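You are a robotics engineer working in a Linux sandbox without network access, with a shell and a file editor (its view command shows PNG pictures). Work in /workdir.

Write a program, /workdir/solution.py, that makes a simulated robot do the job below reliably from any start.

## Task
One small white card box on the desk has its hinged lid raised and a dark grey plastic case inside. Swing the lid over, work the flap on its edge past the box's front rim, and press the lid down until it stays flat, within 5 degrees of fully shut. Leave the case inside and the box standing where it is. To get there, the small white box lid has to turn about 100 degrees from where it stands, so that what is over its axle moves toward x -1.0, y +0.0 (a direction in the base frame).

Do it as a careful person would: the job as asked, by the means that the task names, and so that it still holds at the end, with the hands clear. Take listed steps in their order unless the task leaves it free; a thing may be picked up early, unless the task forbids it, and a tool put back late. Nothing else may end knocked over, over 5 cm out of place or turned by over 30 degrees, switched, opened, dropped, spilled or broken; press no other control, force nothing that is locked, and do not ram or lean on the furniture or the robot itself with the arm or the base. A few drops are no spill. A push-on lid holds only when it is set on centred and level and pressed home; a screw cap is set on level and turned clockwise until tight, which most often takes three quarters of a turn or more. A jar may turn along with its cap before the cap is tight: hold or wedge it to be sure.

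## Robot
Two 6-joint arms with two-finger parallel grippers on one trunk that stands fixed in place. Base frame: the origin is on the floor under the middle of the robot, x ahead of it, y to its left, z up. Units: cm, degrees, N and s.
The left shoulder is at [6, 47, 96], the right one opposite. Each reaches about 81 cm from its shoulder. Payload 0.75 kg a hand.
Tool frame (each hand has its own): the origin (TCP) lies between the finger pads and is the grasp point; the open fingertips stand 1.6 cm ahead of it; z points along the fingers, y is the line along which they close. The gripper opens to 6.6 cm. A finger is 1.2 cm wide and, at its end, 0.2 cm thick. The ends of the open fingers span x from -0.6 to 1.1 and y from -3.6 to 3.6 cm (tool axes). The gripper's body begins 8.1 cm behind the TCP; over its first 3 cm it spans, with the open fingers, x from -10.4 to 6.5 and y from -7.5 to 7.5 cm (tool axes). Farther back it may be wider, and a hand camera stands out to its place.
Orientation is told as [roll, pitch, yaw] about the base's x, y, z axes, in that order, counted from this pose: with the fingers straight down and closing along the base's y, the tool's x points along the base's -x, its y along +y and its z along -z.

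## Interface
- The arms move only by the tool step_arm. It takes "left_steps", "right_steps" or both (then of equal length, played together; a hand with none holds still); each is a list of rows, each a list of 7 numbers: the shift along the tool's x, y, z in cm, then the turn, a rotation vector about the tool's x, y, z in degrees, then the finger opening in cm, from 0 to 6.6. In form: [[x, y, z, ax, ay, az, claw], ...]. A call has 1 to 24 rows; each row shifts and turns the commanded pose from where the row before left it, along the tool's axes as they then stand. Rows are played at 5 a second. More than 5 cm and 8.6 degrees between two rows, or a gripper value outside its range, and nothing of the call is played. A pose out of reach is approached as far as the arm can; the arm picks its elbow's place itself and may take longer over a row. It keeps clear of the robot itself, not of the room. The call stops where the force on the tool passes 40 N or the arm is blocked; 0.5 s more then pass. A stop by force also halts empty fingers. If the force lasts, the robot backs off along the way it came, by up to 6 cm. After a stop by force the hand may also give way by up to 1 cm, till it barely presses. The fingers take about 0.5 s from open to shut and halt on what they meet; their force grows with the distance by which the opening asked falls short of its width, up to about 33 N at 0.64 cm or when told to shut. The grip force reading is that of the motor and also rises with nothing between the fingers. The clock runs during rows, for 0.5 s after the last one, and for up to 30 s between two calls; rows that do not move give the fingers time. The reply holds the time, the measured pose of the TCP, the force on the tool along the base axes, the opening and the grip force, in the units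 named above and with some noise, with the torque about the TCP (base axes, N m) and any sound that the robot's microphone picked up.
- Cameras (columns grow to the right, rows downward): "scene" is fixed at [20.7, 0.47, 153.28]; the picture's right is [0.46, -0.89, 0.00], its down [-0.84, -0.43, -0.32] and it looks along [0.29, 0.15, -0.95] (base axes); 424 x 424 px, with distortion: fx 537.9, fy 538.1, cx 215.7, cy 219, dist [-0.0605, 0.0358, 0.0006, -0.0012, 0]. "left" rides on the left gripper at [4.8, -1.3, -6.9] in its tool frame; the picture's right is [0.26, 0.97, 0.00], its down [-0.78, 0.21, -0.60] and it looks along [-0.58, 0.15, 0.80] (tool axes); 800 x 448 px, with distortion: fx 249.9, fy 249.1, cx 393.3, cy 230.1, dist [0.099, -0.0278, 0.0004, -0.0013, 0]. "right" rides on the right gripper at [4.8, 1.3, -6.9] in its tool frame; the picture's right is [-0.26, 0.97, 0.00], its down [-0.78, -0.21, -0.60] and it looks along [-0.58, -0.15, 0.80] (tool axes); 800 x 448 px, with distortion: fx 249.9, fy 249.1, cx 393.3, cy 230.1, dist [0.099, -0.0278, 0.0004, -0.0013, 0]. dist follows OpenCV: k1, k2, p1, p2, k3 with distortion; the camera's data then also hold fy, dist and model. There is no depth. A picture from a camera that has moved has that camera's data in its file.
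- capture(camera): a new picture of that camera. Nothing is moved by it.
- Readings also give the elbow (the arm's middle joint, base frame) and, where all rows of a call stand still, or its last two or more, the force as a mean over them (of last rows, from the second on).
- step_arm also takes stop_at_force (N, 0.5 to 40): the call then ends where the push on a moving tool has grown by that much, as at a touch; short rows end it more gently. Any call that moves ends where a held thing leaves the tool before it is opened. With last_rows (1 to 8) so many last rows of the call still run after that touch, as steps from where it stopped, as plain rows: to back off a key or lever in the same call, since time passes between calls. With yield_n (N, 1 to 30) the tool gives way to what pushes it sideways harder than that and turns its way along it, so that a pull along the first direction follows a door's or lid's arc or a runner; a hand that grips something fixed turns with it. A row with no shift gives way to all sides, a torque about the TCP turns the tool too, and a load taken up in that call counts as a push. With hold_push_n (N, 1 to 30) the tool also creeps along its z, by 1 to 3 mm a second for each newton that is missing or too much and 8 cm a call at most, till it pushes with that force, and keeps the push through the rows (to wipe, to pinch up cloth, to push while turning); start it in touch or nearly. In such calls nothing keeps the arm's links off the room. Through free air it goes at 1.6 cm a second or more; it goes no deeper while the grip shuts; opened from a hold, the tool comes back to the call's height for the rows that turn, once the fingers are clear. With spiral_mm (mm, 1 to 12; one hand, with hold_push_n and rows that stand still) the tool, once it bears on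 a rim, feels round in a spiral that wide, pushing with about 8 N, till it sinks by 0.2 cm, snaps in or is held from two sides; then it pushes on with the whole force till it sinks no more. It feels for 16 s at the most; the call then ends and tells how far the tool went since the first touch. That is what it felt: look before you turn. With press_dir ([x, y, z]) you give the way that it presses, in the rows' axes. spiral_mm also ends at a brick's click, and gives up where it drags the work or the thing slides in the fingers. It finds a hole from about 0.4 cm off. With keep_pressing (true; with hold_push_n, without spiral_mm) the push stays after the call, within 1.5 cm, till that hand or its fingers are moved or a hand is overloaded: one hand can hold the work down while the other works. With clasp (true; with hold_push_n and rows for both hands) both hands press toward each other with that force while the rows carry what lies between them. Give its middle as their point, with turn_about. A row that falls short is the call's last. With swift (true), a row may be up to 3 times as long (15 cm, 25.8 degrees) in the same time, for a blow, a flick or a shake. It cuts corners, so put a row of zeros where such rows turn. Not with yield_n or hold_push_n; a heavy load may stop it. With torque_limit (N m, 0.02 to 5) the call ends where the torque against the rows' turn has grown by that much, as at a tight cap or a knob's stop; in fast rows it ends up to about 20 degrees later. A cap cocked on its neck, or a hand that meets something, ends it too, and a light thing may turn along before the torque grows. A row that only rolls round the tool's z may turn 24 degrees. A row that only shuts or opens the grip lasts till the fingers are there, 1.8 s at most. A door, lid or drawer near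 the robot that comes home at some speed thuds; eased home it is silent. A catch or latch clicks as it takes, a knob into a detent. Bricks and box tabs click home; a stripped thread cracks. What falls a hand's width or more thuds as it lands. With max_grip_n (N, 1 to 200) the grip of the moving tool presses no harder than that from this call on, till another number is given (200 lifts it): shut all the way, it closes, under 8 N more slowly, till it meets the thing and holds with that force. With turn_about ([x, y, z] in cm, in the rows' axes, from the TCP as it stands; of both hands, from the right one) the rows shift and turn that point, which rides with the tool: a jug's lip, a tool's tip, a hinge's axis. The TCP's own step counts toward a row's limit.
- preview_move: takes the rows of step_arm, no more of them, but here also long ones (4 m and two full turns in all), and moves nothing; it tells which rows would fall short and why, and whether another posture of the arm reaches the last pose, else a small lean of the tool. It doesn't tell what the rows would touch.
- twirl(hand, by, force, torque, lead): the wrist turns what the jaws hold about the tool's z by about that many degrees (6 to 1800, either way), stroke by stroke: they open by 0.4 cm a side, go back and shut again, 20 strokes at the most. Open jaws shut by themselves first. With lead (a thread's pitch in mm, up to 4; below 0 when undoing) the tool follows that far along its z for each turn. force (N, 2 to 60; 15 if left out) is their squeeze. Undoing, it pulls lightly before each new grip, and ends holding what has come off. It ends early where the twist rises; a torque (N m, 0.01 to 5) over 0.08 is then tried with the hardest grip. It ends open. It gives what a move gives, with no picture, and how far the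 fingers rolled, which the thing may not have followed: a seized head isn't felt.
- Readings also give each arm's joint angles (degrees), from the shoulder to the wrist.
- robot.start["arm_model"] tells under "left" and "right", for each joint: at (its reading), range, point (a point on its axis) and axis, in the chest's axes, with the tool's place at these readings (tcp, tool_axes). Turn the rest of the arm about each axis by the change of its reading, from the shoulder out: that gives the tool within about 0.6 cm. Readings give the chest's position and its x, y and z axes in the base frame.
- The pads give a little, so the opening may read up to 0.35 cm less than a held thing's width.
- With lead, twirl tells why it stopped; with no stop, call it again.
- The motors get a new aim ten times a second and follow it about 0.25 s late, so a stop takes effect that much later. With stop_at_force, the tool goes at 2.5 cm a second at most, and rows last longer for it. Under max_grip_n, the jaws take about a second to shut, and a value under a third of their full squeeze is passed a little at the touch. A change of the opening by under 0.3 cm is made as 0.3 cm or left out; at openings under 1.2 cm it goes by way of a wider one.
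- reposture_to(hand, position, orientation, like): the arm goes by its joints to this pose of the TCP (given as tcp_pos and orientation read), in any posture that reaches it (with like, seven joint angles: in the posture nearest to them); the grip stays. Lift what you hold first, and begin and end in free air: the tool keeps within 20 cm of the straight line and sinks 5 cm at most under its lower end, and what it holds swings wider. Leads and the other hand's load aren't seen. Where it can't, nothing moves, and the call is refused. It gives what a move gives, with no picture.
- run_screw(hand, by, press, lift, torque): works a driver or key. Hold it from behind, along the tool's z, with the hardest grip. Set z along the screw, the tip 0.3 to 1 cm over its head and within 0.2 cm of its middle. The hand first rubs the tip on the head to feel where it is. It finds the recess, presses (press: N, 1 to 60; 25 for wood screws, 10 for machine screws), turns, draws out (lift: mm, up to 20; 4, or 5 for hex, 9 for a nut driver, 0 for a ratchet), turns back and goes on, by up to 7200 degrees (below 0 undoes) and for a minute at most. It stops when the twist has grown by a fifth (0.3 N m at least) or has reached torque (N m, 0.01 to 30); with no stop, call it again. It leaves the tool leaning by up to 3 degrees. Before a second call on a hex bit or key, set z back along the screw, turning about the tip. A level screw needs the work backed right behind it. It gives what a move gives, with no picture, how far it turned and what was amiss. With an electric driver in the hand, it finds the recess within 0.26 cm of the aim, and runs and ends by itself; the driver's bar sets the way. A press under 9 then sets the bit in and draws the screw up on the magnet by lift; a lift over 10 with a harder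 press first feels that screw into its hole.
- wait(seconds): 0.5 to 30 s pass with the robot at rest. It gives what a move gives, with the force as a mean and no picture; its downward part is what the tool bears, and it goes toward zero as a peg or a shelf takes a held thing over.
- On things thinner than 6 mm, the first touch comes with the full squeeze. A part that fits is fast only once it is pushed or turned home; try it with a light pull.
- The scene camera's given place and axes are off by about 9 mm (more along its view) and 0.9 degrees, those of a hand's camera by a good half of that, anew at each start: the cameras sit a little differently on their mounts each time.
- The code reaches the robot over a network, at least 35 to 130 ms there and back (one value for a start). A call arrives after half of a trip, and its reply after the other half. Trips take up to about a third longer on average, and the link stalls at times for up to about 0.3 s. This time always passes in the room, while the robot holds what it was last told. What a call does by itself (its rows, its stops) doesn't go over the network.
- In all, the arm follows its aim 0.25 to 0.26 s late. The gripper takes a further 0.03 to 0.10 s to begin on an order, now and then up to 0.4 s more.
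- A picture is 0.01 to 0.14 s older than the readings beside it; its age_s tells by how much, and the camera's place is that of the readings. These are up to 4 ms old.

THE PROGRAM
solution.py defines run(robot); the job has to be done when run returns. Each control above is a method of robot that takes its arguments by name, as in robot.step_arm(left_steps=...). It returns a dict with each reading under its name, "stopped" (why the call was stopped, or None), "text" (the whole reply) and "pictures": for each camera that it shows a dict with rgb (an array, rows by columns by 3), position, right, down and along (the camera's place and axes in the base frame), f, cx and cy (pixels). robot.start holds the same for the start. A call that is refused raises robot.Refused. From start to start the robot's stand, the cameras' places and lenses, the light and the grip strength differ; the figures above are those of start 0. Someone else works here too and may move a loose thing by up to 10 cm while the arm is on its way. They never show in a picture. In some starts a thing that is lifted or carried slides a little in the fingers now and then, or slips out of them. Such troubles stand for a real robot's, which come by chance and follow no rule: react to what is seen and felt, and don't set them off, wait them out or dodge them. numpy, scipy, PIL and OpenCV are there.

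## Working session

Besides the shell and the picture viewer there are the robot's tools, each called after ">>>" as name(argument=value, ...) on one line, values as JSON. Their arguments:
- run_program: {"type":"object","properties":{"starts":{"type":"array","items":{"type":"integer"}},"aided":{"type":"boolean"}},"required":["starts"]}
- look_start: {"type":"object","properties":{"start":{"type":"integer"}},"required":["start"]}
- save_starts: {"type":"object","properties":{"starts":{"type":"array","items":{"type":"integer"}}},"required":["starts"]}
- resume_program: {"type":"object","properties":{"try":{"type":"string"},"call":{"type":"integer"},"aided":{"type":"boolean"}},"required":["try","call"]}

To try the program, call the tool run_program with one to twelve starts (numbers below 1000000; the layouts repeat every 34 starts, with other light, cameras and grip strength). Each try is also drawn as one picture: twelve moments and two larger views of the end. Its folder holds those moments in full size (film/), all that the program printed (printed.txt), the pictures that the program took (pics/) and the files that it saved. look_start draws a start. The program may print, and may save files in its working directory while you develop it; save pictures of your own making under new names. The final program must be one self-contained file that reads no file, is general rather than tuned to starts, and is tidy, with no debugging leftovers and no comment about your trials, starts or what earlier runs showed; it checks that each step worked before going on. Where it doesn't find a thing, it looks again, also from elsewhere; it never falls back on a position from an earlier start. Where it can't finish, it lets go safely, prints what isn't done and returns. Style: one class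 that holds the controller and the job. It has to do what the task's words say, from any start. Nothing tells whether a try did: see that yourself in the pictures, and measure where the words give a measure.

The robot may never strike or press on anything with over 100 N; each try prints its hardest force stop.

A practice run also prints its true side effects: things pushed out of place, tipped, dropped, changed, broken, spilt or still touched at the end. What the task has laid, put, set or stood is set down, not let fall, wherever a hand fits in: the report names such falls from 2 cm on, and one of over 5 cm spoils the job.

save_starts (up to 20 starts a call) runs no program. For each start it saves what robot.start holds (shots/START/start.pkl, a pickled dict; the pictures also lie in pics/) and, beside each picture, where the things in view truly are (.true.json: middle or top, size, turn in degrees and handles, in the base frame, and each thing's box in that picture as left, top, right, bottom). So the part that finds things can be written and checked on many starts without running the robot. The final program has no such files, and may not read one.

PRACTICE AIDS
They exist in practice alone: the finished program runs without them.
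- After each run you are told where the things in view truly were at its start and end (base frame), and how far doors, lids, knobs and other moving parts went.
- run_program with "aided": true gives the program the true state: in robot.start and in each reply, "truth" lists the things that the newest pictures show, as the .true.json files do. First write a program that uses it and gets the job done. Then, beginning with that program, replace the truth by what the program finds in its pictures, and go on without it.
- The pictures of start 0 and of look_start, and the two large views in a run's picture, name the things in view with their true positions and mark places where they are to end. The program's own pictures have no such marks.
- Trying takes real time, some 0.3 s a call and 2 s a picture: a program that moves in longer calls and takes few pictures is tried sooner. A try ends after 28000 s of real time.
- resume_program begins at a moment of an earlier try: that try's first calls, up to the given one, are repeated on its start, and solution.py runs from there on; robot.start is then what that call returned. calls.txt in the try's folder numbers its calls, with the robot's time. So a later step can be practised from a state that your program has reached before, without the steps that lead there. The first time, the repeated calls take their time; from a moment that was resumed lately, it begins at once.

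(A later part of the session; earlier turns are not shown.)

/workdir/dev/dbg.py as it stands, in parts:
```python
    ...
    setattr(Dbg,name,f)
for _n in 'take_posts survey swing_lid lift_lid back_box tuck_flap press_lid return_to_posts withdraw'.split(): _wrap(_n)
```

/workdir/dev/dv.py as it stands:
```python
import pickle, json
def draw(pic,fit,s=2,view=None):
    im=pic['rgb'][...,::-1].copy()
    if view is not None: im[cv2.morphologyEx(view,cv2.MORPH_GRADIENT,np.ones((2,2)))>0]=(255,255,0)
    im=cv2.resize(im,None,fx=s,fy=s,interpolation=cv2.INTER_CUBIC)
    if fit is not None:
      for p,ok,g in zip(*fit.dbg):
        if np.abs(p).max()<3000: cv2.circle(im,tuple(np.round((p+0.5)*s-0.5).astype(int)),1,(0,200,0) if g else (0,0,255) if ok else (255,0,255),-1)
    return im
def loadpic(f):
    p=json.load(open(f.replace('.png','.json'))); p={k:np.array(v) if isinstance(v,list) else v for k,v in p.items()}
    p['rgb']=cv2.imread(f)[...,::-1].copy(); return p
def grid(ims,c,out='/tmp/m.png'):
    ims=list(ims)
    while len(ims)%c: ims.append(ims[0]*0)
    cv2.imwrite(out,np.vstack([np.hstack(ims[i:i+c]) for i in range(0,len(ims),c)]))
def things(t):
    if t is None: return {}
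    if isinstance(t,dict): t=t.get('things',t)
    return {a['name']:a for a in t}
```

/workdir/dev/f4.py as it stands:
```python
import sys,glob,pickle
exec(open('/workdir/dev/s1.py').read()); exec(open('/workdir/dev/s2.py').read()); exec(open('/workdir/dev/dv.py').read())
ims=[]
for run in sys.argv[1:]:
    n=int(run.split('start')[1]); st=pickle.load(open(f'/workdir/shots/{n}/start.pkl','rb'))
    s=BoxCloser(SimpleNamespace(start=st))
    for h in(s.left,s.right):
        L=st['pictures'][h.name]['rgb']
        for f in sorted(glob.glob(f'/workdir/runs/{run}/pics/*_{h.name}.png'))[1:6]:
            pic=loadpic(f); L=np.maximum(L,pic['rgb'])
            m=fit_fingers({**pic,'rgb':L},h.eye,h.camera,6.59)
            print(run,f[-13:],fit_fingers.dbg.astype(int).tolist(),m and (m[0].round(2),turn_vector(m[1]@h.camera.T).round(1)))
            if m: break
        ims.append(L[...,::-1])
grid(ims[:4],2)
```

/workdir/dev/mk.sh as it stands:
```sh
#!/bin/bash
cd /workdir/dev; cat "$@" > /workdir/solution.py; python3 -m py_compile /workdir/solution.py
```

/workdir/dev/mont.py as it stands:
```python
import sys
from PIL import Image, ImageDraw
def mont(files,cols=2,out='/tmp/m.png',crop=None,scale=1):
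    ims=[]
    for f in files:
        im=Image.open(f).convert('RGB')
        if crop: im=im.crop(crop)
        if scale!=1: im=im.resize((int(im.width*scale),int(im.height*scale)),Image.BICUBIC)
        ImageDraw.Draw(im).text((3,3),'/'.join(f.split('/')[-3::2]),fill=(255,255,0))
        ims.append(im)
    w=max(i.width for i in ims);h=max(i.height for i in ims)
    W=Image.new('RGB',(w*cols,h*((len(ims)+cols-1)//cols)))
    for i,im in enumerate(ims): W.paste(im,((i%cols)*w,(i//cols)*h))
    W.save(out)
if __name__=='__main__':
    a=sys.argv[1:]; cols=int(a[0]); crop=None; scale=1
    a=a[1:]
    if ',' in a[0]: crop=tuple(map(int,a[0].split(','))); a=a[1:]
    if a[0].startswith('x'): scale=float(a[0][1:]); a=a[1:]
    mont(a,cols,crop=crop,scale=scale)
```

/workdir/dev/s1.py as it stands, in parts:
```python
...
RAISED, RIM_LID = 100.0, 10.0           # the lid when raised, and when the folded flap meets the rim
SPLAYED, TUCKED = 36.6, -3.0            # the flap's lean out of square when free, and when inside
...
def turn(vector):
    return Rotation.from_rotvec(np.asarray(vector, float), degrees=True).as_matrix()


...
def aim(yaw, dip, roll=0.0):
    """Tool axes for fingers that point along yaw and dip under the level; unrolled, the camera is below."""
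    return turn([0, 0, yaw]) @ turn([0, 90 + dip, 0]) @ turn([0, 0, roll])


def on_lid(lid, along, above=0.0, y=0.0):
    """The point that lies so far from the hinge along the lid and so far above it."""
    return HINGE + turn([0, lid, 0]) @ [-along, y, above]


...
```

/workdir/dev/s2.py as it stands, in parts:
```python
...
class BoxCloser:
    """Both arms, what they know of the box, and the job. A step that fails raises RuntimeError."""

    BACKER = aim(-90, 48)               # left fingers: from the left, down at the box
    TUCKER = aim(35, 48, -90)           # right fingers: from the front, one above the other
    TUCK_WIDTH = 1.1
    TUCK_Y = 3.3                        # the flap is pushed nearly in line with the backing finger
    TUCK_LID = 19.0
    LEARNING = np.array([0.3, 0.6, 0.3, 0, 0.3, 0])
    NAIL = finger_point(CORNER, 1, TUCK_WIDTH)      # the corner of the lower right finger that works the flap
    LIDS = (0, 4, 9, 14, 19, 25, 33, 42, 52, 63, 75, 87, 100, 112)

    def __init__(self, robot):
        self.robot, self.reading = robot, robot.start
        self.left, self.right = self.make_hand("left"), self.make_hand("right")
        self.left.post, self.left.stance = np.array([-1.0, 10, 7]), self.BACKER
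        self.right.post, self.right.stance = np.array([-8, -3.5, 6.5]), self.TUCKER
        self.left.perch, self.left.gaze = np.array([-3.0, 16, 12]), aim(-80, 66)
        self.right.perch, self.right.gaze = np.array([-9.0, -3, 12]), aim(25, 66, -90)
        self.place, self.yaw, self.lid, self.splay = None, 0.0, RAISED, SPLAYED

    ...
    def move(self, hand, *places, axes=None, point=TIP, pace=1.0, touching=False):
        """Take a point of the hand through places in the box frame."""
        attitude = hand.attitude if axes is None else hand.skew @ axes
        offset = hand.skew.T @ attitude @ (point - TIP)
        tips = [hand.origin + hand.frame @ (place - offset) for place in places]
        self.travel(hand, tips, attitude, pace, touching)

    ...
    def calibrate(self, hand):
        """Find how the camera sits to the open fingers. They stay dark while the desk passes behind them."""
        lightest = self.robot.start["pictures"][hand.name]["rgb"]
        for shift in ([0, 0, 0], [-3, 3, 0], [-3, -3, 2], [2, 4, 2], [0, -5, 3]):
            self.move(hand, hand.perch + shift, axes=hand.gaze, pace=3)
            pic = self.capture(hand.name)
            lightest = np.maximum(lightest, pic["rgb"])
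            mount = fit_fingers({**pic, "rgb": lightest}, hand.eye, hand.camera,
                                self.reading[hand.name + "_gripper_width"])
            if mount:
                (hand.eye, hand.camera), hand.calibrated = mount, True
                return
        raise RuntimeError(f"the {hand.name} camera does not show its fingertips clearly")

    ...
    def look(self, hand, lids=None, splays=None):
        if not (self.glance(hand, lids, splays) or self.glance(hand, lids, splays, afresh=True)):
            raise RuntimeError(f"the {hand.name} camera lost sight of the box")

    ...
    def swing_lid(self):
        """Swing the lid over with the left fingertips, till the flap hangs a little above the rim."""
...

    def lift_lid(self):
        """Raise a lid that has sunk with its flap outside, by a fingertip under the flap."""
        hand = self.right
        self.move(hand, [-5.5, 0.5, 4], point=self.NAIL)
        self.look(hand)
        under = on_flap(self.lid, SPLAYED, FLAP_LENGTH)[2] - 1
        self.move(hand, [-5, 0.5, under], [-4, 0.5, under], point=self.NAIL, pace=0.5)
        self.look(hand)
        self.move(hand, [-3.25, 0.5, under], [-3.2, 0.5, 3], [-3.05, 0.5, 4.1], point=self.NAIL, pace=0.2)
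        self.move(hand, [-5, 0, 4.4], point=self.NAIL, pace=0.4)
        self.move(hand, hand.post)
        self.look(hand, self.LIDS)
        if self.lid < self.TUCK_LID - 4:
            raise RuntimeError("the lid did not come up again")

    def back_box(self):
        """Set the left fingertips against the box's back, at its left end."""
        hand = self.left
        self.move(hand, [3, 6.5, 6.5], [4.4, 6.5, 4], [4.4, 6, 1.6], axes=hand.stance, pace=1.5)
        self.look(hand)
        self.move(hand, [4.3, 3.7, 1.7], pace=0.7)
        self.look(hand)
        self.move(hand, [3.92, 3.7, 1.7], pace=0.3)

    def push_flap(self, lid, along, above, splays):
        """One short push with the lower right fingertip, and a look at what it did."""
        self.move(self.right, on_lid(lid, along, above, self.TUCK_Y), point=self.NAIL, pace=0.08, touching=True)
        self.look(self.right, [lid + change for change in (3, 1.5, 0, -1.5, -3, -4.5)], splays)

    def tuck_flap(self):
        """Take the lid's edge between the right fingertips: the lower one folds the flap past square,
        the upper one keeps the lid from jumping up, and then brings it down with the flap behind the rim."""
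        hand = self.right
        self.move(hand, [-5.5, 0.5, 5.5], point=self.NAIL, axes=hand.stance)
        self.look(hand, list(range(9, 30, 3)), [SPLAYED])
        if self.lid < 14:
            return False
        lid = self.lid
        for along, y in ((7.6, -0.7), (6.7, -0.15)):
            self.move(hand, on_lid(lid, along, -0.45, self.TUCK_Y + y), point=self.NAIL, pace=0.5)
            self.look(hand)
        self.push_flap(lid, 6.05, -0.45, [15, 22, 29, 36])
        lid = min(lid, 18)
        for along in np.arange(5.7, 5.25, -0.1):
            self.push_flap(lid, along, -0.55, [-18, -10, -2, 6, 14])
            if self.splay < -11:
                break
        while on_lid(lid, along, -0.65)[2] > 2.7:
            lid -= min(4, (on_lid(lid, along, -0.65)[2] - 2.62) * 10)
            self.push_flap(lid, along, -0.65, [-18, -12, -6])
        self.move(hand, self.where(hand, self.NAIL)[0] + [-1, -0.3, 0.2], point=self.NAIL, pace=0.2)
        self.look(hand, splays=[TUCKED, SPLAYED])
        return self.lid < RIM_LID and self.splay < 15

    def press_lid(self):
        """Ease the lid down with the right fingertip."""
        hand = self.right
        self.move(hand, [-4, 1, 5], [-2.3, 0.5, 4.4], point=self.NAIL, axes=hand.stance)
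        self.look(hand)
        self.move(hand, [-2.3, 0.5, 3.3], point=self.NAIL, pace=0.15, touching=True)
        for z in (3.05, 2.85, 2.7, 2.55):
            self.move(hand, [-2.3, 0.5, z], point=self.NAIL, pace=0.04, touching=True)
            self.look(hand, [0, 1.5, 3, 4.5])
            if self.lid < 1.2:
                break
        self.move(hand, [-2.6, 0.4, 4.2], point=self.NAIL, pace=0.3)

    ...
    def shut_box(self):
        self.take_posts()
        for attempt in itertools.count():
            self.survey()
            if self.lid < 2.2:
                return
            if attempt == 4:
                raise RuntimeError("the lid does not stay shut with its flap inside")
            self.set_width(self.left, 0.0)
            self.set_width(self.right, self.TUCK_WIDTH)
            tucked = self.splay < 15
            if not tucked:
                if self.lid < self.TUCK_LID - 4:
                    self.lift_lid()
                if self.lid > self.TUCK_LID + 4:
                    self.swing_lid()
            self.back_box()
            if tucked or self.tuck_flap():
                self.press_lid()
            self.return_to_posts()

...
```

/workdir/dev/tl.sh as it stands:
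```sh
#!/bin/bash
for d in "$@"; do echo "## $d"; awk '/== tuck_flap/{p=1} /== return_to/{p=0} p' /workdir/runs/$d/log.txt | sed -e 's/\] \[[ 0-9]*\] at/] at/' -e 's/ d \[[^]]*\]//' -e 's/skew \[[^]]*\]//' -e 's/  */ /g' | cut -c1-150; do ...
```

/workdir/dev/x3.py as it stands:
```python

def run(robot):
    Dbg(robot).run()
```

```bash
cd /workdir && cp dev/s2.py dev/s2_c.py && python3 - <<'E'
p='dev/s2.py'; s=open(p).read()
s=s.replace("BACKER = aim(-90, 48)   ","BACKER = aim(-96, 48, 13)")
s=s.replace("self.left.perch, self.left.gaze = np.array([-3.0, 16, 12])","self.left.perch, self.left.gaze = np.array([1.0, 16, 12])")
s=s.replace('''        for shift in ([0, 0, 0], [-3, 3, 0], [-3, -3, 2], [2, 4, 2], [0, -5, 3]):
            self.move(hand, hand.perch + shift, axes=hand.gaze, pace=3)
''','''        for roll, shift in ((0, [0, 0, 0]), (25, [0, 3, 1]), (-25, [0, -2, 2]), (50, [2, 4, 2]), (-50, [2, 0, 3])):
            self.move(hand, hand.perch + shift, axes=hand.gaze @ turn([0, 0, roll]), pace=3)
''')
a=s.index("    def lift_lid"); b=s.index("    def press_lid")
s=s[:a]+'''    def back_box(self):
        """Set the left fingertips against the box's back, at its left end."""
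        hand = self.left
        self.move(hand, [3, 6.5, 6.5], [4.4, 6.5, 4], [4.4, 6, 1.8], axes=hand.stance, pace=1.5)
        self.look(hand)
        self.move(hand, [4.25, 3.5, 1.8], pace=0.7)
        self.look(hand)
        self.move(hand, [3.82, 3.5, 1.8], pace=0.2)

    def push_flap(self, lid, along, above, splays):
        """One short push with the lower right fingertip, and a look at what it did."""
        self.move(self.right, on_lid(lid, along, above, self.TUCK_Y), point=self.NAIL, pace=0.08, touching=True)
        self.look(self.right, [lid + change for change in (1.5, 0, -1.5, -3, -4.5)], splays)

    def tuck_flap(self):
        """Take the lid's edge between the right fingertips: the lower one folds the flap past square,
        the upper one keeps the lid from jumping up, and then brings it down with the flap behind the rim."""
        hand = self.right
        self.move(hand, [-5.5, 0.5, 5.5], point=self.NAIL, axes=hand.stance)
        self.look(hand, [self.lid + change for change in (-4, -2, 0, 2)], [SPLAYED])
        lid = self.lid
        for along, y in ((7.6, -0.7), (6.7, -0.15)):
            self.move(hand, on_lid(lid, along, -0.45, self.TUCK_Y + y), point=self.NAIL, pace=0.5)
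            self.look(hand)
        self.push_flap(lid, 6.05, -0.45, [15, 22, 29, 36])
        if lid < 15:
            for lid in np.linspace(lid, 17, 4):
                self.push_flap(lid, 5.85, -0.4, [6, 14, 22, 30])
        for along in np.arange(5.7, 5.2, -0.1):
            self.push_flap(18, along, -0.5, [-18, -10, -2, 6, 14])
            if self.splay < -12:
                break
        for lid in (13.5, 8.3):
            self.push_flap(lid, along - 0.05, -0.5, [-18, -12, -6])
        self.move(hand, on_lid(6.3, 5.75, -0.5, self.TUCK_Y), point=self.NAIL, pace=0.08, touching=True)
        self.move(hand, [-3.7, self.TUCK_Y - 0.3, 2.9], point=self.NAIL, pace=0.2, touching=True)
        self.look(hand, [4, 6, 8, 10, 13], [TUCKED, SPLAYED])
        return self.lid < RIM_LID and self.splay < 15

'''+s[b:]
s=s.replace('''            if not tucked:
                if self.lid < self.TUCK_LID - 4:
                    self.lift_lid()
                if self.lid > self.TUCK_LID + 4:
                    self.swing_lid()
''','''            if self.lid > self.TUCK_LID + 5:
                self.swing_lid()
''')
open(p,'w').write(s)
p='dev/dbg.py'; s=open(p).read()
s=s.replace("swing_lid lift_lid back_box","swing_lid back_box")
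open(p,'w').write(s)
E
grep -n "BACKER =" dev/s2.py; dev/mk.sh s1.py s2.py dv.py dbg.py x3.py
```

```text
7:    BACKER = aim(-96, 48, 13)            # left fingers: from the left, down at the box
```

>>> run_program(starts=[6,7,8], aided=true)

```text
start 6: the program ran to its end; ended at 131 s after 102 calls; force stops 0; side effects: none; picture: runs/018_start6/film.png
truly, at the start (base frame, cm): small white box lid middle [54.0, 6.1, 76.4], turned to 99.6 degrees (shut 0.0, open 150.0); small white box tuck flap middle [54.1, 6.1, 79.5], turned to -36.6 degrees (shut -40.0, open 20.0); board case middle [50.5, 6.0, 72.0], turned -90.0 degrees; small white box middle [50.4, 6.0, 71.9], turned -90.0 degrees; brown camera box middle [55.5, 5.1, 73.0], turned -91.0 degrees; brown camera box lid middle [57.0, 5.1, 73.0], turned to -0.0 degrees (shut 0.0, open 150.0); right ear cup middle [66.7, 3.1, 75.6], turned to 0.0 degrees (shut 0.0, open 25.0); headphones middle [69.6, -3.9, 74.4], turned -90.0 degrees; desk crank middle [40.7, 9.6, 60.2], turned to -0.0 degrees (shut 0.0, open 14400.0); computer mouse middle [45.8, 35.5, 59.0], turned -77.0 degrees; left ear cup middle [72.5, 3.1, 75.6], turned to -0.0 degrees (shut 0.0, open -25.0); mouse mat middle [48.9, 35.4, 56.9], turned -90.0 degrees; right speaker grille middle [81.1, 28.3, 84.9], turned -91.0 degrees; headphone pouch middle [74.5, 0.8, 71.2], turned -90.0 degrees; right key middle [39.6, 47.0, 59.3], slid to -0.0 (shut 0.0, open 0.4); Up key middle [41.5, 48.9, 59.4], slid to -0.0 (shut 0.0, open 0.4)
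truly, at the end (base frame, cm): small white box lid middle [51.0, 6.0, 73.3], turned to -0.0 degrees (shut 0.0, open 150.0); small white box middle [51.0, 6.0, 71.9], turned -73.0 degrees; brown camera box middle [56.4, 5.2, 73.0], turned -81.0 degrees; brown camera box lid middle [57.9, 5.4, 73.0], turned to -0.0 degrees (shut 0.0, open 150.0); right ear cup middle [66.7, 3.1, 75.6], turned to 0.0 degrees (shut 0.0, open 25.0); headphones middle [69.6, -3.9, 74.4], turned -90.0 degrees; desk crank middle [40.7, 9.6, 60.2], turned to -0.0 degrees (shut 0.0, open 14400.0); computer mouse middle [45.8, 35.5, 59.0], turned -77.0 degrees; left ear cup middle [72.5, 3.1, 75.6], turned to -0.0 degrees (shut 0.0, open -25.0); mouse mat middle [48.9, 35.4, 56.9], turned -90.0 degrees; right speaker grille middle [81.1, 28.3, 84.9], turned -91.0 degrees; headphone pouch middle [74.5, 0.8, 71.2], turned -90.0 degrees; right key middle [39.6, 47.0, 59.3], slid to -0.0 (shut 0.0, open 0.4); Up key middle [41.5, 48.9, 59.4], slid to -0.0 (shut 0.0, open 0.4); down key middle [39.6, 48.9, 59.3], slid to -0.0 (shut 0.0, open 0.4); left key middle [39.6, 50.8, 59.3], slid to -0.0 (shut 0.0, open 0.4)
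truly, parts that move: small white box lid turns from 0 (shut) to 150 (open) degrees: 99.6 at the start, -0 to 99.6 on the way, -0 at the end; small white box tuck flap turns from -40 (shut) to 20 (open) degrees: -36.6 at the start, -36.9 to 20 on the way, -0.2 at the end; brown camera box lid turns from 0 (shut) to 150 (open) degrees: -0 at the start, -0 to -0 on the way, -0 at the end; right ear cup turns from 0 (shut) to 25 (open) degrees: 0 at the start, 0 to 0 on the way, 0 at the end; desk crank turns from 0 (shut) to 14400 (open) degrees: -0 at the start, -0 to -0 on the way, -0 at the end; left ear cup turns from 0 (shut) to -25 (open) degrees: -0 at the start, -0 to -0 on the way, -0 at the end; right key slides from 0 (shut) to 4 (open) mm: -0 at the start, -0 to -0 on the way, -0 at the end; Up key slides from 0 (shut) to 4 (open) mm: -0 at the start, -0 to -0 on the way, -0 at the end
surve  99.5/33 (99.6/-36.6); swing  20.2/37 (19.9/-36.9); tuck_ False 12.1/-2 (3.2/2.6); surve  4.1/37 (3.2/2.6); tuck_ False -2.2/37 (-0.0/-0.2); surve  -1.5/-3 (-0.0/-0.2); The box is shut: its flap is inside and its lid within 1.5 degrees of flat.

start 7: the program ran to its end; ended at 92 s after 69 calls; force stops 0; side effects: none; picture: runs/018_start7/film.png
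truly, at the start (base frame, cm): small white box lid middle [49.0, -3.9, 76.4], turned to 99.6 degrees (shut 0.0, open 150.0); small white box tuck flap middle [49.1, -3.9, 79.5], turned to -36.6 degrees (shut -40.0, open 20.0); board case middle [45.5, -4.0, 72.0], turned -90.0 degrees; small white box middle [45.4, -4.0, 71.9], turned -90.0 degrees; brown camera box middle [50.5, -4.9, 73.0], turned -91.0 degrees; brown camera box lid middle [52.0, -4.9, 73.0], turned to -0.0 degrees (shut 0.0, open 150.0); right ear cup middle [61.7, -6.9, 75.6], turned to 0.0 degrees (shut 0.0, open 25.0); headphones middle [64.6, -13.9, 74.4], turned -90.0 degrees; desk crank middle [35.7, -0.4, 60.2], turned to -0.0 degrees (shut 0.0, open 14400.0); left ear cup middle [67.5, -6.9, 75.6], turned to -0.0 degrees (shut 0.0, open -25.0); computer mouse middle [40.8, 25.5, 59.0], turned -77.0 degrees; headphone pouch middle [69.5, -9.2, 71.2], turned -90.0 degrees
truly, at the end (base frame, cm): small white box lid middle [45.8, -3.9, 73.3], turned to -0.0 degrees (shut 0.0, open 150.0); small white box middle [45.8, -3.9, 71.9], turned -89.0 degrees; brown camera box middle [50.5, -4.9, 73.0], turned -91.0 degrees; brown camera box lid middle [52.0, -4.9, 73.0], turned to -0.0 degrees (shut 0.0, open 150.0); right ear cup middle [61.7, -6.9, 75.6], turned to 0.0 degrees (shut 0.0, open 25.0); headphones middle [64.6, -13.9, 74.4], turned -90.0 degrees; desk crank middle [35.7, -0.4, 60.2], turned to -0.0 degrees (shut 0.0, open 14400.0); left ear cup middle [67.5, -6.9, 75.6], turned to -0.0 degrees (shut 0.0, open -25.0)
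truly, parts that move: small white box lid turns from 0 (shut) to 150 (open) degrees: 99.6 at the start, -0 to 99.6 on the way, -0 at the end; small white box tuck flap turns from -40 (shut) to 20 (open) degrees: -36.6 at the start, -36.9 to 20 on the way, -0.2 at the end; brown camera box lid turns from 0 (shut) to 150 (open) degrees: -0 at the start, -0 to -0 on the way, -0 at the end; right ear cup turns from 0 (shut) to 25 (open) degrees: 0 at the start, 0 to 0 on the way, 0 at the end; desk crank turns from 0 (shut) to 14400 (open) degrees: -0 at the start, -0 to -0 on the way, -0 at the end; left ear cup turns from 0 (shut) to -25 (open) degrees: -0 at the start, -0 to -0 on the way, -0 at the end; right key slides from 0 (shut) to 4 (open) mm: -0 at the start, -0 to -0 on the way, -0 at the end; down key slides from 0 (shut) to 4 (open) mm: -0 at the start, -0 to -0 on the way, -0 at the end
surve  99.1/32 (99.6/-36.6); swing  20.6/31 (20.6/-36.9); tuck_ True 8.4/-5 (7.7/4.8); surve  -0.1/33 (-0.0/-0.2); The box is shut: its flap is inside and its lid within 0.1 degrees of flat.

start 8: the program ran to its end; ended at 89 s after 41 calls; force stops 0; side effects: none; picture: runs/018_start8/film.png
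truly, at the start (base frame, cm): small white box lid middle [49.0, 1.1, 76.4], turned to 99.6 degrees (shut 0.0, open 150.0); small white box tuck flap middle [49.1, 1.1, 79.5], turned to -36.6 degrees (shut -40.0, open 20.0); board case middle [45.5, 1.0, 72.0], turned -90.0 degrees; brown camera box middle [50.5, 0.1, 73.0], turned -91.0 degrees; small white box middle [45.4, 1.0, 71.9], turned -90.0 degrees; brown camera box lid middle [52.0, 0.1, 73.0], turned to -0.0 degrees (shut 0.0, open 150.0); right ear cup middle [61.7, -1.9, 75.6], turned to 0.0 degrees (shut 0.0, open 25.0); headphones middle [64.6, -8.9, 74.4], turned -90.0 degrees; left ear cup middle [67.5, -1.9, 75.6], turned to -0.0 degrees (shut 0.0, open -25.0); desk crank middle [35.7, 4.6, 60.2], turned to -0.0 degrees (shut 0.0, open 14400.0); headphone pouch middle [69.5, -4.2, 71.2], turned -90.0 degrees; right speaker grille middle [76.1, 23.3, 84.9], turned -91.0 degrees; computer mouse middle [40.8, 30.5, 59.0], turned -77.0 degrees; mouse mat middle [43.9, 30.4, 56.9], turned -90.0 degrees
truly, at the end (base frame, cm): small white box lid middle [49.0, 1.1, 76.4], turned to 99.6 degrees (shut 0.0, open 150.0); small white box tuck flap middle [49.1, 1.1, 79.5], turned to -36.6 degrees (shut -40.0, open 20.0); board case middle [45.5, 1.0, 72.0], turned -90.0 degrees; brown camera box middle [50.5, 0.1, 73.0], turned -91.0 degrees; small white box middle [45.4, 1.0, 71.9], turned -90.0 degrees; brown camera box lid middle [52.0, 0.1, 73.0], turned to -0.0 degrees (shut 0.0, open 150.0); right ear cup middle [61.7, -1.9, 75.6], turned to 0.0 degrees (shut 0.0, open 25.0); headphones middle [64.6, -8.9, 74.4], turned -90.0 degrees; left ear cup middle [67.5, -1.9, 75.6], turned to -0.0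 degrees (shut 0.0, open -25.0); desk crank middle [35.7, 4.6, 60.2], turned to -0.0 degrees (shut 0.0, open 14400.0); headphone pouch middle [69.5, -4.2, 71.2], turned -90.0 degrees; right speaker grille middle [76.1, 23.3, 84.9], turned -91.0 degrees; computer mouse middle [40.8, 30.5, 59.0], turned -77.0 degrees; mouse mat middle [43.9, 30.4, 56.9], turned -90.0 degrees
truly, parts that move: small white box lid turns from 0 (shut) to 150 (open) degrees: 99.6 at the start, 99.6 to 99.6 on the way, 99.6 at the end; small white box tuck flap turns from -40 (shut) to 20 (open) degrees: -36.6 at the start, -36.6 to -36.6 on the way, -36.6 at the end; brown camera box lid turns from 0 (shut) to 150 (open) degrees: -0 at the start, -0 to -0 on the way, -0 at the end; right ear cup turns from 0 (shut) to 25 (open) degrees: 0 at the start, 0 to 0 on the way, 0 at the end; left ear cup turns from 0 (shut) to -25 (open) degrees: -0 at the start, -0 to -0 on the way, -0 at the end; desk crank turns from 0 (shut) to 14400 (open) degrees: -0 at the start, -0 to -0 on the way, -0 at the end; right key slides from 0 (shut) to 4 (open) mm: -0 at the start, -0 to -0 on the way, -0 at the end; down key slides from 0 (shut) to 4 (open) mm: -0 at the start, -0 to -0 on the way, -0 at the end
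Drawing back: the right camera does not show the box where it was.
Drawing back: the right camera does not show the box where it was.
Drawing back: the right camera does not show the box where it was.
Not done: the box is not known to be shut, as the right camera does not show the box where it was.
```

```bash
cd /workdir && dev/tl.sh 018_start6 018_start7; cut -c1-200 runs/018_start8/log.txt | head -24; grep -A8 '== back_box' runs/018_start[67]/log.txt | cut -c1-220 | grep -v ' r '
```

```text
## 018_start6
== tuck_flap
t=38.8 r -> [-5.5 0.5 5.5] err [ 0.01 -0.01 0.07] 
 #15 r ok lid 18.1 sp 36 [77 51 27] at [-5.65 0.35 5.42] TRUE [50.3, 6.1, 71.9] -88.0 lid 18.6 splay 36.9
t=40.7 r -> [-4.23 2.6 4.59] err [-0.01 -0.08 -0.12] 
 #16 r ok lid 18.8 sp 35 [63 42 28] at [-4.27 2.59 4.44] TRUE [50.3, 6.1, 71.9] -88.0 lid 18.6 splay 36.9
t=42.0 r -> [-3.38 3.15 4.31] err [ 0.08 -0.16 -0.06] 
 #17 r ok lid 18.9 sp 34 [52 40 22] at [-3.29 3.01 4.23] s 0.83 o 0.29 TRUE [50.3, 6.1, 71.9] -88.0 lid 18.6 splay 36.9
t=44.5 r -> [-2.76 3.3 4.1 ] err [ 0.05 -0.01 -0.16] 
 #18 r ok lid 18.7 sp 16 [53 40 21] at [-2.86 3.27 3.94] s 0.67 o 0.01 TRUE [50.4, 6.1, 71.9] -89.0 lid 17.1 splay 12.0
t=46.8 r -> [-2.45 3.3 3.94] err [-0.19 0.11 -0.13] 
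 #19 r ok lid 14.2 sp 7 [53 40 21] at [-2.77 3.21 3.82] s 0.27 o 0.09 TRUE [50.6, 6.3, 72.0] -90.0 lid 13.3 splay 8.6
t=48.5 r -> [-2.35 3.3 3.91] err [-0.22 0.08 -0.2 ] 
 #20 r ok lid 13.3 sp 0 [50 39 22] at [-2.77 3.24 3.66] s 0.31 o 0.09 TRUE [50.7, 6.4, 72.0] -90.0 lid 12.4 splay 0.8
t=50.3 r -> [-2.26 3.3 3.88] err [-0.27 0.11 -0.22] 
 #21 r ok lid 15.0 sp -20 [50 39 21] at [-2.59 3.37 3.62] s 0.49 o 0.06 TRUE [50.8, 6.5, 72.0] -90.0 lid 14.2 splay -20.0
t=52.5 r -> [-2.29 3.3 3.44] err [-0.24 0.05 -0.08] 
 #22 r ok lid 11.0 sp -20 [49 54 13] at [-2.63 3.25 3.37] s 0.35 o 0.02 TRUE [50.9, 6.5, 72.0] -89.0 lid 11.9 splay -20.0
t=54.7 r -> [-2.34 3.3 2.94] err [-0.26 -0.16 -0.18] 
 #23 r ok lid 7.5 sp -18 [45 57 0] at [-2.66 3.34 2.78] s 0.58 o 0.05 TRUE [51.0, 6.4, 72.0] -88.0 lid 7.2 splay -18.7
t=56.7 r -> [-2.64 3.3 2.79] err [0.01 0.01 0. ] 
t=58.4 r -> [-3.7 3. 2.9] err [-0.09 -0.09 -0.39] 
 #24 r ok lid 12.1 sp -2 [58 18 22] at [-3.87 3.58 2.62] TRUE [51.3, 5.9, 71.9] -85.0 lid 3.2 splay -2.6
== tuck_flap
t=75.7 r -> [-5.5 0.5 5.5] err [ 0.05 -0.12 -0.01] 
 #32 r ok lid 2.2 sp 36 [38 50 1] at [-5.26 0.16 4.9 ] TRUE [51.1, 5.9, 71.9] -82.0 lid 3.2 splay -2.6
t=78.0 r -> [-4.48 2.6 2.5 ] err [ 0.07 -0.15 -0.11] 
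 #33 r ok lid 2.6 sp 35 [28 42 1] at [-4.1 2.39 2.39] s 1.18 o 0.79 TRUE [51.1, 5.9, 71.9] -82.0 lid 3.2 splay -2.6
t=79.1 r -> [-3.58 3.15 2.46] err [-0.06 0. 0.01] 
 #34 r ok lid 2.7 sp 35 [29 40 0] at [-3.57 3.06 2.47] s 0.81 o 0.41 TRUE [51.1, 5.9, 71.9] -82.0 lid 3.2 splay -2.6
t=81.6 r -> [-2.93 3.3 2.44] err [-0.14 -0.02 -0.15] 
 #35 r ok lid -1.9 sp 15 [40 27 0] at [-3.17 2.9 2.2 ] s 0.28 o 0.37 TRUE [51.2, 5.9, 72.0] -82.0 lid 2.7 splay -2.3
t=83.8 r -> [-2.73 3.3 2.48] err [-0.2 -0.06 -0.3 ] 
 #36 r ok lid -2.0 sp 6 [36 29 0] at [-3.16 2.96 2.12] s 0.29 o 0.39 TRUE [51.4, 6.2, 72.0] -83.0 lid 2.7 splay -2.3
t=86.5 r -> [-2.72 3.3 2.98] err [-0.36 -0.11 -0.54] 
 #37 r ok lid 2.9 sp 6 [30 40 0] at [-3.14 3.19 2.36] s 0.58 o 0.30 TRUE [51.4, 6.4, 72.1] -84.0 lid 2.6 splay -2.3
t=89.3 r -> [-2.67 3.3 3.49] err [-0.44 0.02 -0.77] 
 #38 r BAD lid 14.2 sp 4 [26 17 25] at [-3.12 3.32 2.72] s 1.41 o 0.09 TRUE [51.2, 6.4, 72.3] -85.0 lid 2.5 splay -2.2
 #40 r ok lid 11.9 sp 5 [31 18 25] at [-3.14 3.28 2.36] s 1.53 o 0.05 TRUE [51.2, 6.4, 72.3] -85.0 lid 2.5 splay -2.1
t=96.9 r -> [-2.58 3.3 3.98] err [ 0.03 -0.1 -0.39] 
 #41 r ok lid 11.1 sp 30 [28 18 1] at [-2.63 3.84 3.86] s -0.12 o 0.07 TRUE [51.5, 6.0, 71.9] -81.0 lid 3.2 splay -2.6
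t=100.1 r -> [-2.45 3.3 3.94] err [-0.13 -0.2 -0.51] 
 #42 r ok lid 18.0 sp -18 [29 20 9] at [-2.68 3.23 3.39] s 1.01 o 0.19 TRUE [51.5, 6.0, 71.9] -81.0 lid 3.2 splay -2.6
t=102.6 r -> [-2.48 3.3 3.48] err [-0.13 -0.29 -0.42] 
 #43 r ok lid 0.2 sp -6 [27 43 0] at [-2.57 2.8 3.13] s -0.50 o -0.24 TRUE [51.5, 6.0, 71.9] -81.0 lid 3.2 splay -2.6
t=105.4 r -> [-2.53 3.3 2.97] err [ 0.38 -0.14 0.12] 
 #44 r ok lid 0.2 sp -6 [25 41 0] at [-2.11 3.09 3.14] s -0.47 o -0.70 TRUE [51.5, 6.0, 71.9] -81.0 lid 3.2 splay -2.6
t=107.6 r -> [-2.64 3.3 2.79] err [0.1 0.18 0.36] 
t=109.7 r -> [-3.7 3. 2.9] err [-0.04 -0.13 -0.28] ['heard: thud']
 #45 r ok lid -2.2 sp 37 [36 42 0] at [-2.82 3.34 2.61] s -0.17 o 0.21 TRUE [51.1, 6.1, 71.9] -74.0 lid -0.0 splay 0.2
## 018_start7
== tuck_flap
t=39.7 r -> [-5.5 0.5 5.5] err [ 0.01 -0.06 -0.01] 
 #15 r ok lid 19.4 sp 37 [77 53 35] at [-5.45 0.59 5.54] TRUE [45.4, -3.9, 71.9] -89.0 lid 19.5 splay 36.9
t=41.8 r -> [-4.19 2.6 4.75] err [0.03 0.03 0. ] 
 #16 r ok lid 19.7 sp 37 [62 45 29] at [-4.11 2.69 4.75] TRUE [45.4, -3.9, 71.9] -89.0 lid 19.5 splay 36.9
t=43.1 r -> [-3.34 3.15 4.46] err [-0.02 -0.02 0.01] 
 #17 r ok lid 20.0 sp 36 [55 42 23] at [-3.35 3.18 4.48] s 0.84 o 0.42 TRUE [45.4, -3.9, 71.9] -89.0 lid 19.5 splay 36.9
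t=45.8 r -> [-2.73 3.3 4.24] err [-0.1 0.07 -0.08] 
 #18 r ok lid 19.4 sp 17 [57 40 21] at [-2.86 3.33 4.19] s 0.53 o 0.12 TRUE [45.4, -3.9, 71.9] -90.0 lid 19.1 splay 18.7
t=47.9 r -> [-2.45 3.3 3.94] err [-0.25 0.11 -0.02] 
 #19 r ok lid 15.4 sp 8 [55 45 23] at [-2.77 3.38 3.92] s 0.30 o 0.09 TRUE [45.5, -3.9, 71.9] -90.0 lid 15.0 splay 7.4
t=49.5 r -> [-2.35 3.3 3.91] err [-0.35 0.2 -0.1 ] 
 #20 r ok lid 14.3 sp 5 [53 42 23] at [-2.78 3.38 3.79] s 0.30 o 0.10 TRUE [45.5, -3.8, 72.0] -90.0 lid 14.0 splay 4.6
t=51.1 r -> [-2.26 3.3 3.88] err [-0.16 0.2 -0. ] 
 #21 r ok lid 19.0 sp -20 [54 39 22] at [-2.53 3.5 3.84] s 0.66 o 0.09 TRUE [45.6, -3.8, 72.0] -90.0 lid 18.7 splay -20.0
t=53.3 r -> [-2.29 3.3 3.44] err [-0.26 0.17 -0.1 ] 
 #22 r ok lid 12.7 sp -20 [47 56 21] at [-2.62 3.4 3.31] s 0.56 o 0.06 TRUE [45.7, -3.8, 72.0] -90.0 lid 13.2 splay -20.0
t=55.5 r -> [-2.34 3.3 2.94] err [-0.27 0.1 -0.19] 
 #23 r ok lid 8.3 sp -12 [36 57 0] at [-2.63 3.47 2.79] s 0.65 o -0.03 TRUE [45.8, -3.8, 72.0] -90.0 lid 7.7 splay -20.0
t=57.8 r -> [-2.64 3.3 2.79] err [-0.07 0.06 -0.18] 
t=60.0 r -> [-3.7 3. 2.9] err [ 0. -0.07 0.2 ] 
 #24 r ok lid 8.4 sp -5 [37 43 3] at [-3.77 3.05 3.19] TRUE [45.8, -3.9, 71.9] -89.0 lid 7.7 splay -4.8
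== press_lid
t=62.3 r -> [-2.3 0.5 4.4] err [-0.12 0.02 0.03] 
 #25 r ok lid 7.1 sp -5 [35 64 0] at [-2.39 0.45 4.4 ] s -1.09 o -0.29 TRUE [45.8, -3.9, 71.9] -89.0 lid 7.7 splay -4.8
t=64.8 r -> [-2.3 0.5 3.3] err [-0.12 0.06 -0.06] 
t=66.6 r -> [-2.3 0.5 3.05] err [-0.03 0.13 -0.06] ['heard: thud']
 #26 r ok lid 1.2 sp -5 [31 46 0] at [-2.37 0.65 2.98] s -0.25 o -0.40 TRUE [45.8, -3.9, 71.9] -89.0 lid -0.0 splay 0.2
t=68.8 r -> [-2.6 0.4 4.2] err [0. 0.04 0.34] 
== take_posts
scene True [44.7  1.7 69.9] 0.6 TRUE [45.4, 1.0, 71.9] -90.0 lid 99.6 splay 36.6
t=5.0 r -> [-9. -3. 12.] err [-0.05 -0.28 -0.18]  
t=8.7 l -> [ 1. 16. 12.] err [-0.04 -0.07  0.15]  
scene False [44.7  1.7 69.9] 0.6 TRUE [45.4, 1.0, 71.9] -90.0 lid 99.6 splay 36.6
t=10.7 r -> [-8.  -3.5  8. ] err [ 0.08 -0.12  0.1 ]  
  #2 r BAD lid 100.0 sp 37 [0 0 0] [0 0 0] at [-7.97 -4.25  7.73] d [0. 0. 0.]  skew [0.  0.  0.6] TRUE [45.4, 1.0, 71.9] -90.0 lid 99.6 splay 36.6
  #4 r BAD lid 63.2 sp 37 [0 9 0] [ 0 12  0] at [-7.97 -4.25  7.73] d [0. 0. 0.]  skew [0.  0.  0.6] TRUE [45.4, 1.0, 71.9] -90.0 lid 99.6 splay 36.6
== withdraw
== withdraw
== take_posts
scene True [44.7  1.7 69.8] 0.6 TRUE [45.4, 1.0, 71.9] -90.0 lid 99.6 splay 36.6
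t=35.2 r -> [-9. -3. 12.] err [-0.01 -0.13  0.02]  
t=38.7 l -> [ 1. 16. 12.] err [ 0.01 -0.04 -0.12]  
scene False [44.7  1.7 69.8] 0.6 TRUE [45.4, 1.0, 71.9] -90.0 lid 99.6 splay 36.6
t=40.5 r -> [-8.  -3.5  8. ] err [ 0.02 -0.03 -0.09]  
  #6 r BAD lid 100.2 sp 37 [0 0 9] [ 0  0 39] at [-8.04 -4.16  7.55] d [0. 0. 0.]  skew [0.  0.  0.6] TRUE [45.4, 1.0, 71.9] -90.0 lid 99.6 splay 36.6
  #8 r BAD lid 51.7 sp 36 [0 3 3] [ 0 13  3] at [-8.04 -4.16  7.55] d [0. 0. 0.] s 7.45 o 0.60 skew [0.  0.  0.6] TRUE [45.4, 1.0, 71.9] -90.0 lid 99.6 splay 36.6
== withdraw
== withdraw
== take_posts
scene True [44.8  1.7 69.4] 0.7 TRUE [45.4, 1.0, 71.9] -90.0 lid 99.6 splay 36.6
t=64.9 r -> [-9. -3. 12.] err [ 0.07 -0.13 -0.08]  
t=68.3 l -> [ 1. 16. 12.] err [-0.01 -0.06  0.01]  
runs/018_start6/log.txt:== back_box
runs/018_start6/log.txt-t=33.4 l -> [4.4 6.  1.8] err [ 0.12 -0.01  0.04]  
runs/018_start6/log.txt-  #13 l ok  lid 20.2 sp 37 [35  0  0] [40  0  0] at [4.79 6.1  1.95] d [0.28 0.11 0.11]  skew [-0.3  1.   2.9] TRUE [50.4, 6.0, 71.9] -90.0 lid 18.6 splay 36.9
runs/018_start6/log.txt-t=34.9 l -> [4.25 3.5  1.8 ] err [ 0.09 -0.09  0.12]  
runs/018_start6/log.txt-  #14 l ok  lid 20.2 sp 37 [39  0  0] [58  0  0] at [4.15 3.12 1.81] d [-0.2  -0.29 -0.12]  skew [-0.4  0.8  3.1] TRUE [50.4, 6.0, 71.9] -90.0 lid 18.6 splay 36.9
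runs/018_start6/log.txt-t=36.6 l -> [3.82 3.5  1.8 ] err [-0.04  0.11 -0.29]  
runs/018_start6/log.txt-== tuck_flap
--
runs/018_start6/log.txt:== back_box
runs/018_start6/log.txt-t=70.3 l -> [4.4 6.  1.8] err [ 0.05 -0.    0.15]  
runs/018_start6/log.txt-  #30 l ok  lid 4.1 sp 37 [37  0  0] [43  0  0] at [4.44 5.88 2.09] d [-0.01 -0.12  0.15]  skew [-0.7  1.1  8.4] TRUE [51.2, 5.9, 71.9] -84.0 lid 3.2 splay -2.6
runs/018_start6/log.txt-t=71.8 l -> [4.25 3.5  1.8 ] err [ 0.05 -0.    0.06]  
runs/018_start6/log.txt-  #31 l ok  lid 4.1 sp 37 [38  0  0] [58  0  0] at [4.22 3.48 1.91] d [-0.08 -0.02  0.05]  skew [-0.8  1.   8.5] TRUE [51.2, 5.9, 71.9] -84.0 lid 3.2 splay -2.6
runs/018_start6/log.txt-t=73.5 l -> [3.82 3.5  1.8 ] err [ 0.14  0.06 -0.09]  
runs/018_start6/log.txt-== tuck_flap
--
runs/018_start7/log.txt:== back_box
runs/018_start7/log.txt-t=34.0 l -> [4.4 6.  1.8] err [ 0.02 -0.07  0.  ]  
runs/018_start7/log.txt-  #13 l ok  lid 20.6 sp 31 [43  0  0] [50  0  0] at [4.74 6.21 1.93] d [0.32 0.28 0.13]  skew [ 0.7 -1.3  2.6] TRUE [45.4, -4.0, 71.9] -90.0 lid 19.6 splay 36.9
runs/018_start7/log.txt-t=35.6 l -> [4.25 3.5  1.8 ] err [ 0.32 -0.04  0.08]  
runs/018_start7/log.txt-  #14 l ok  lid 20.6 sp 31 [64  0  2] [92  0  5] at [4.28 3.23 1.72] d [-0.3  -0.23 -0.16]  skew [ 0.6 -0.9  2.1] TRUE [45.4, -4.0, 71.9] -90.0 lid 19.6 splay 36.9
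runs/018_start7/log.txt-t=37.5 l -> [3.82 3.5  1.8 ] err [-0.03  0.1  -0.28]  
runs/018_start7/log.txt-== tuck_flap
```

```bash
cd /workdir && python3 dev/mont.py 2 runs/018_start8/fit_001.jpg runs/018_start8/fit_002.jpg runs/018_start6/fit_024.jpg runs/018_start6/fit_027.jpg runs/018_start6/fit_029.jpg runs/018_start6/fit_014.jpg; python3 dev/f4.py 018_start8 | head; python3 dev/mont.py 2 runs/018_start8/fit_001.jpg runs/018_start8/fit_002.jpg runs/018_start6/fit_024.jpg runs/018_start6/fit_027.jpg runs/018_start6/fit_029.jpg runs/018_start6/fit_014.jpg;  grep -A4 '== survey' runs/018_start6/log.txt | cut -c1-200
```

```text
018_start8 /006_left.png [[8, 20, 20], [8, 15, 20]] (array([ 4.48, -1.37, -6.93]), array([ 0.1, -0.4, -0.6]))
018_start8 003_right.png [[8, 16, 14], [8, 20, 12]] (array([ 3.66,  1.47, -5.77]), array([-0.3, -0.9,  0.2]))
== survey
  #6 r ok  lid 99.5 sp 40 [155  28  40] [156  28  41] at [-8.08 -4.13  6.33] d [-0.03  0.03 -0.06]  skew [ 2.7  2.4 -0.6] TRUE [50.4, 6.0, 71.9] -90.0 lid 99.6 splay 36.6
  #7 r ok  lid 99.5 sp 40 [151  28  41] [156  28  42] at [-8.08 -4.13  6.34] d [0.   0.   0.02]  skew [ 2.8  2.4 -0.6] TRUE [50.4, 6.0, 71.9] -90.0 lid 99.6 splay 36.6
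  #9 l ok  lid 100.1 sp 33 [140  37  39] [147  37  40] at [-0.86  9.7   6.74] d [ 0.07 -0.24 -0.23]  skew [-0.7  1.4  2.5] TRUE [50.4, 6.0, 71.9] -90.0 lid 99.6 splay 36.6
== swing_lid
--
== survey
  #26 r ok  lid 4.1 sp -2 [68 78  0] [69 79  1] at [-8.6  -3.56  6.42] d [-0.4   0.7   0.18]  skew [3.1 2.  5.4] TRUE [51.2, 5.9, 71.9] -84.0 lid 3.2 splay -2.6
  #27 r ok  lid 4.1 sp -2 [67 78  0] [68 79  1] at [-8.61 -3.56  6.43] d [-0.01 -0.    0.01]  skew [3.1 2.  5.4] TRUE [51.2, 5.9, 71.9] -84.0 lid 3.2 splay -2.6
  #29 l ok  lid 3.4 sp 37 [ 62 129   1] [ 64 129   7] at [-1.02 10.29  7.18] d [-0.07  0.21  0.03]  skew [-0.7  1.1  8. ] TRUE [51.2, 5.9, 71.9] -84.0 lid 3.2 splay -2.6
== back_box
--
== survey
  #47 r ok  lid -1.6 sp 37 [81 62  0] [89 64  0] at [-8.99 -3.2   6.41] d [-0.81  1.08  0.11]  skew [ 3.6  3.3 16.6] TRUE [51.0, 6.0, 71.9] -73.0 lid -0.0 splay 0.2
  #48 r ok  lid -1.5 sp 37 [84 62  0] [88 64  0] at [-8.99 -3.21  6.43] d [-0.   -0.01  0.02]  skew [ 3.6  3.2 16.5] TRUE [51.0, 6.0, 71.9] -73.0 lid -0.0 splay 0.2
  #50 l ok  lid -0.9 sp -3 [ 92 110   0] [133 110   0] at [ 1.16 10.15  7.03] d [ 2.13 -0.05 -0.05]  skew [-1.3  3.3 19.1] TRUE [51.0, 6.0, 71.9] -73.0 lid -0.0 splay 0.2
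== withdraw
```

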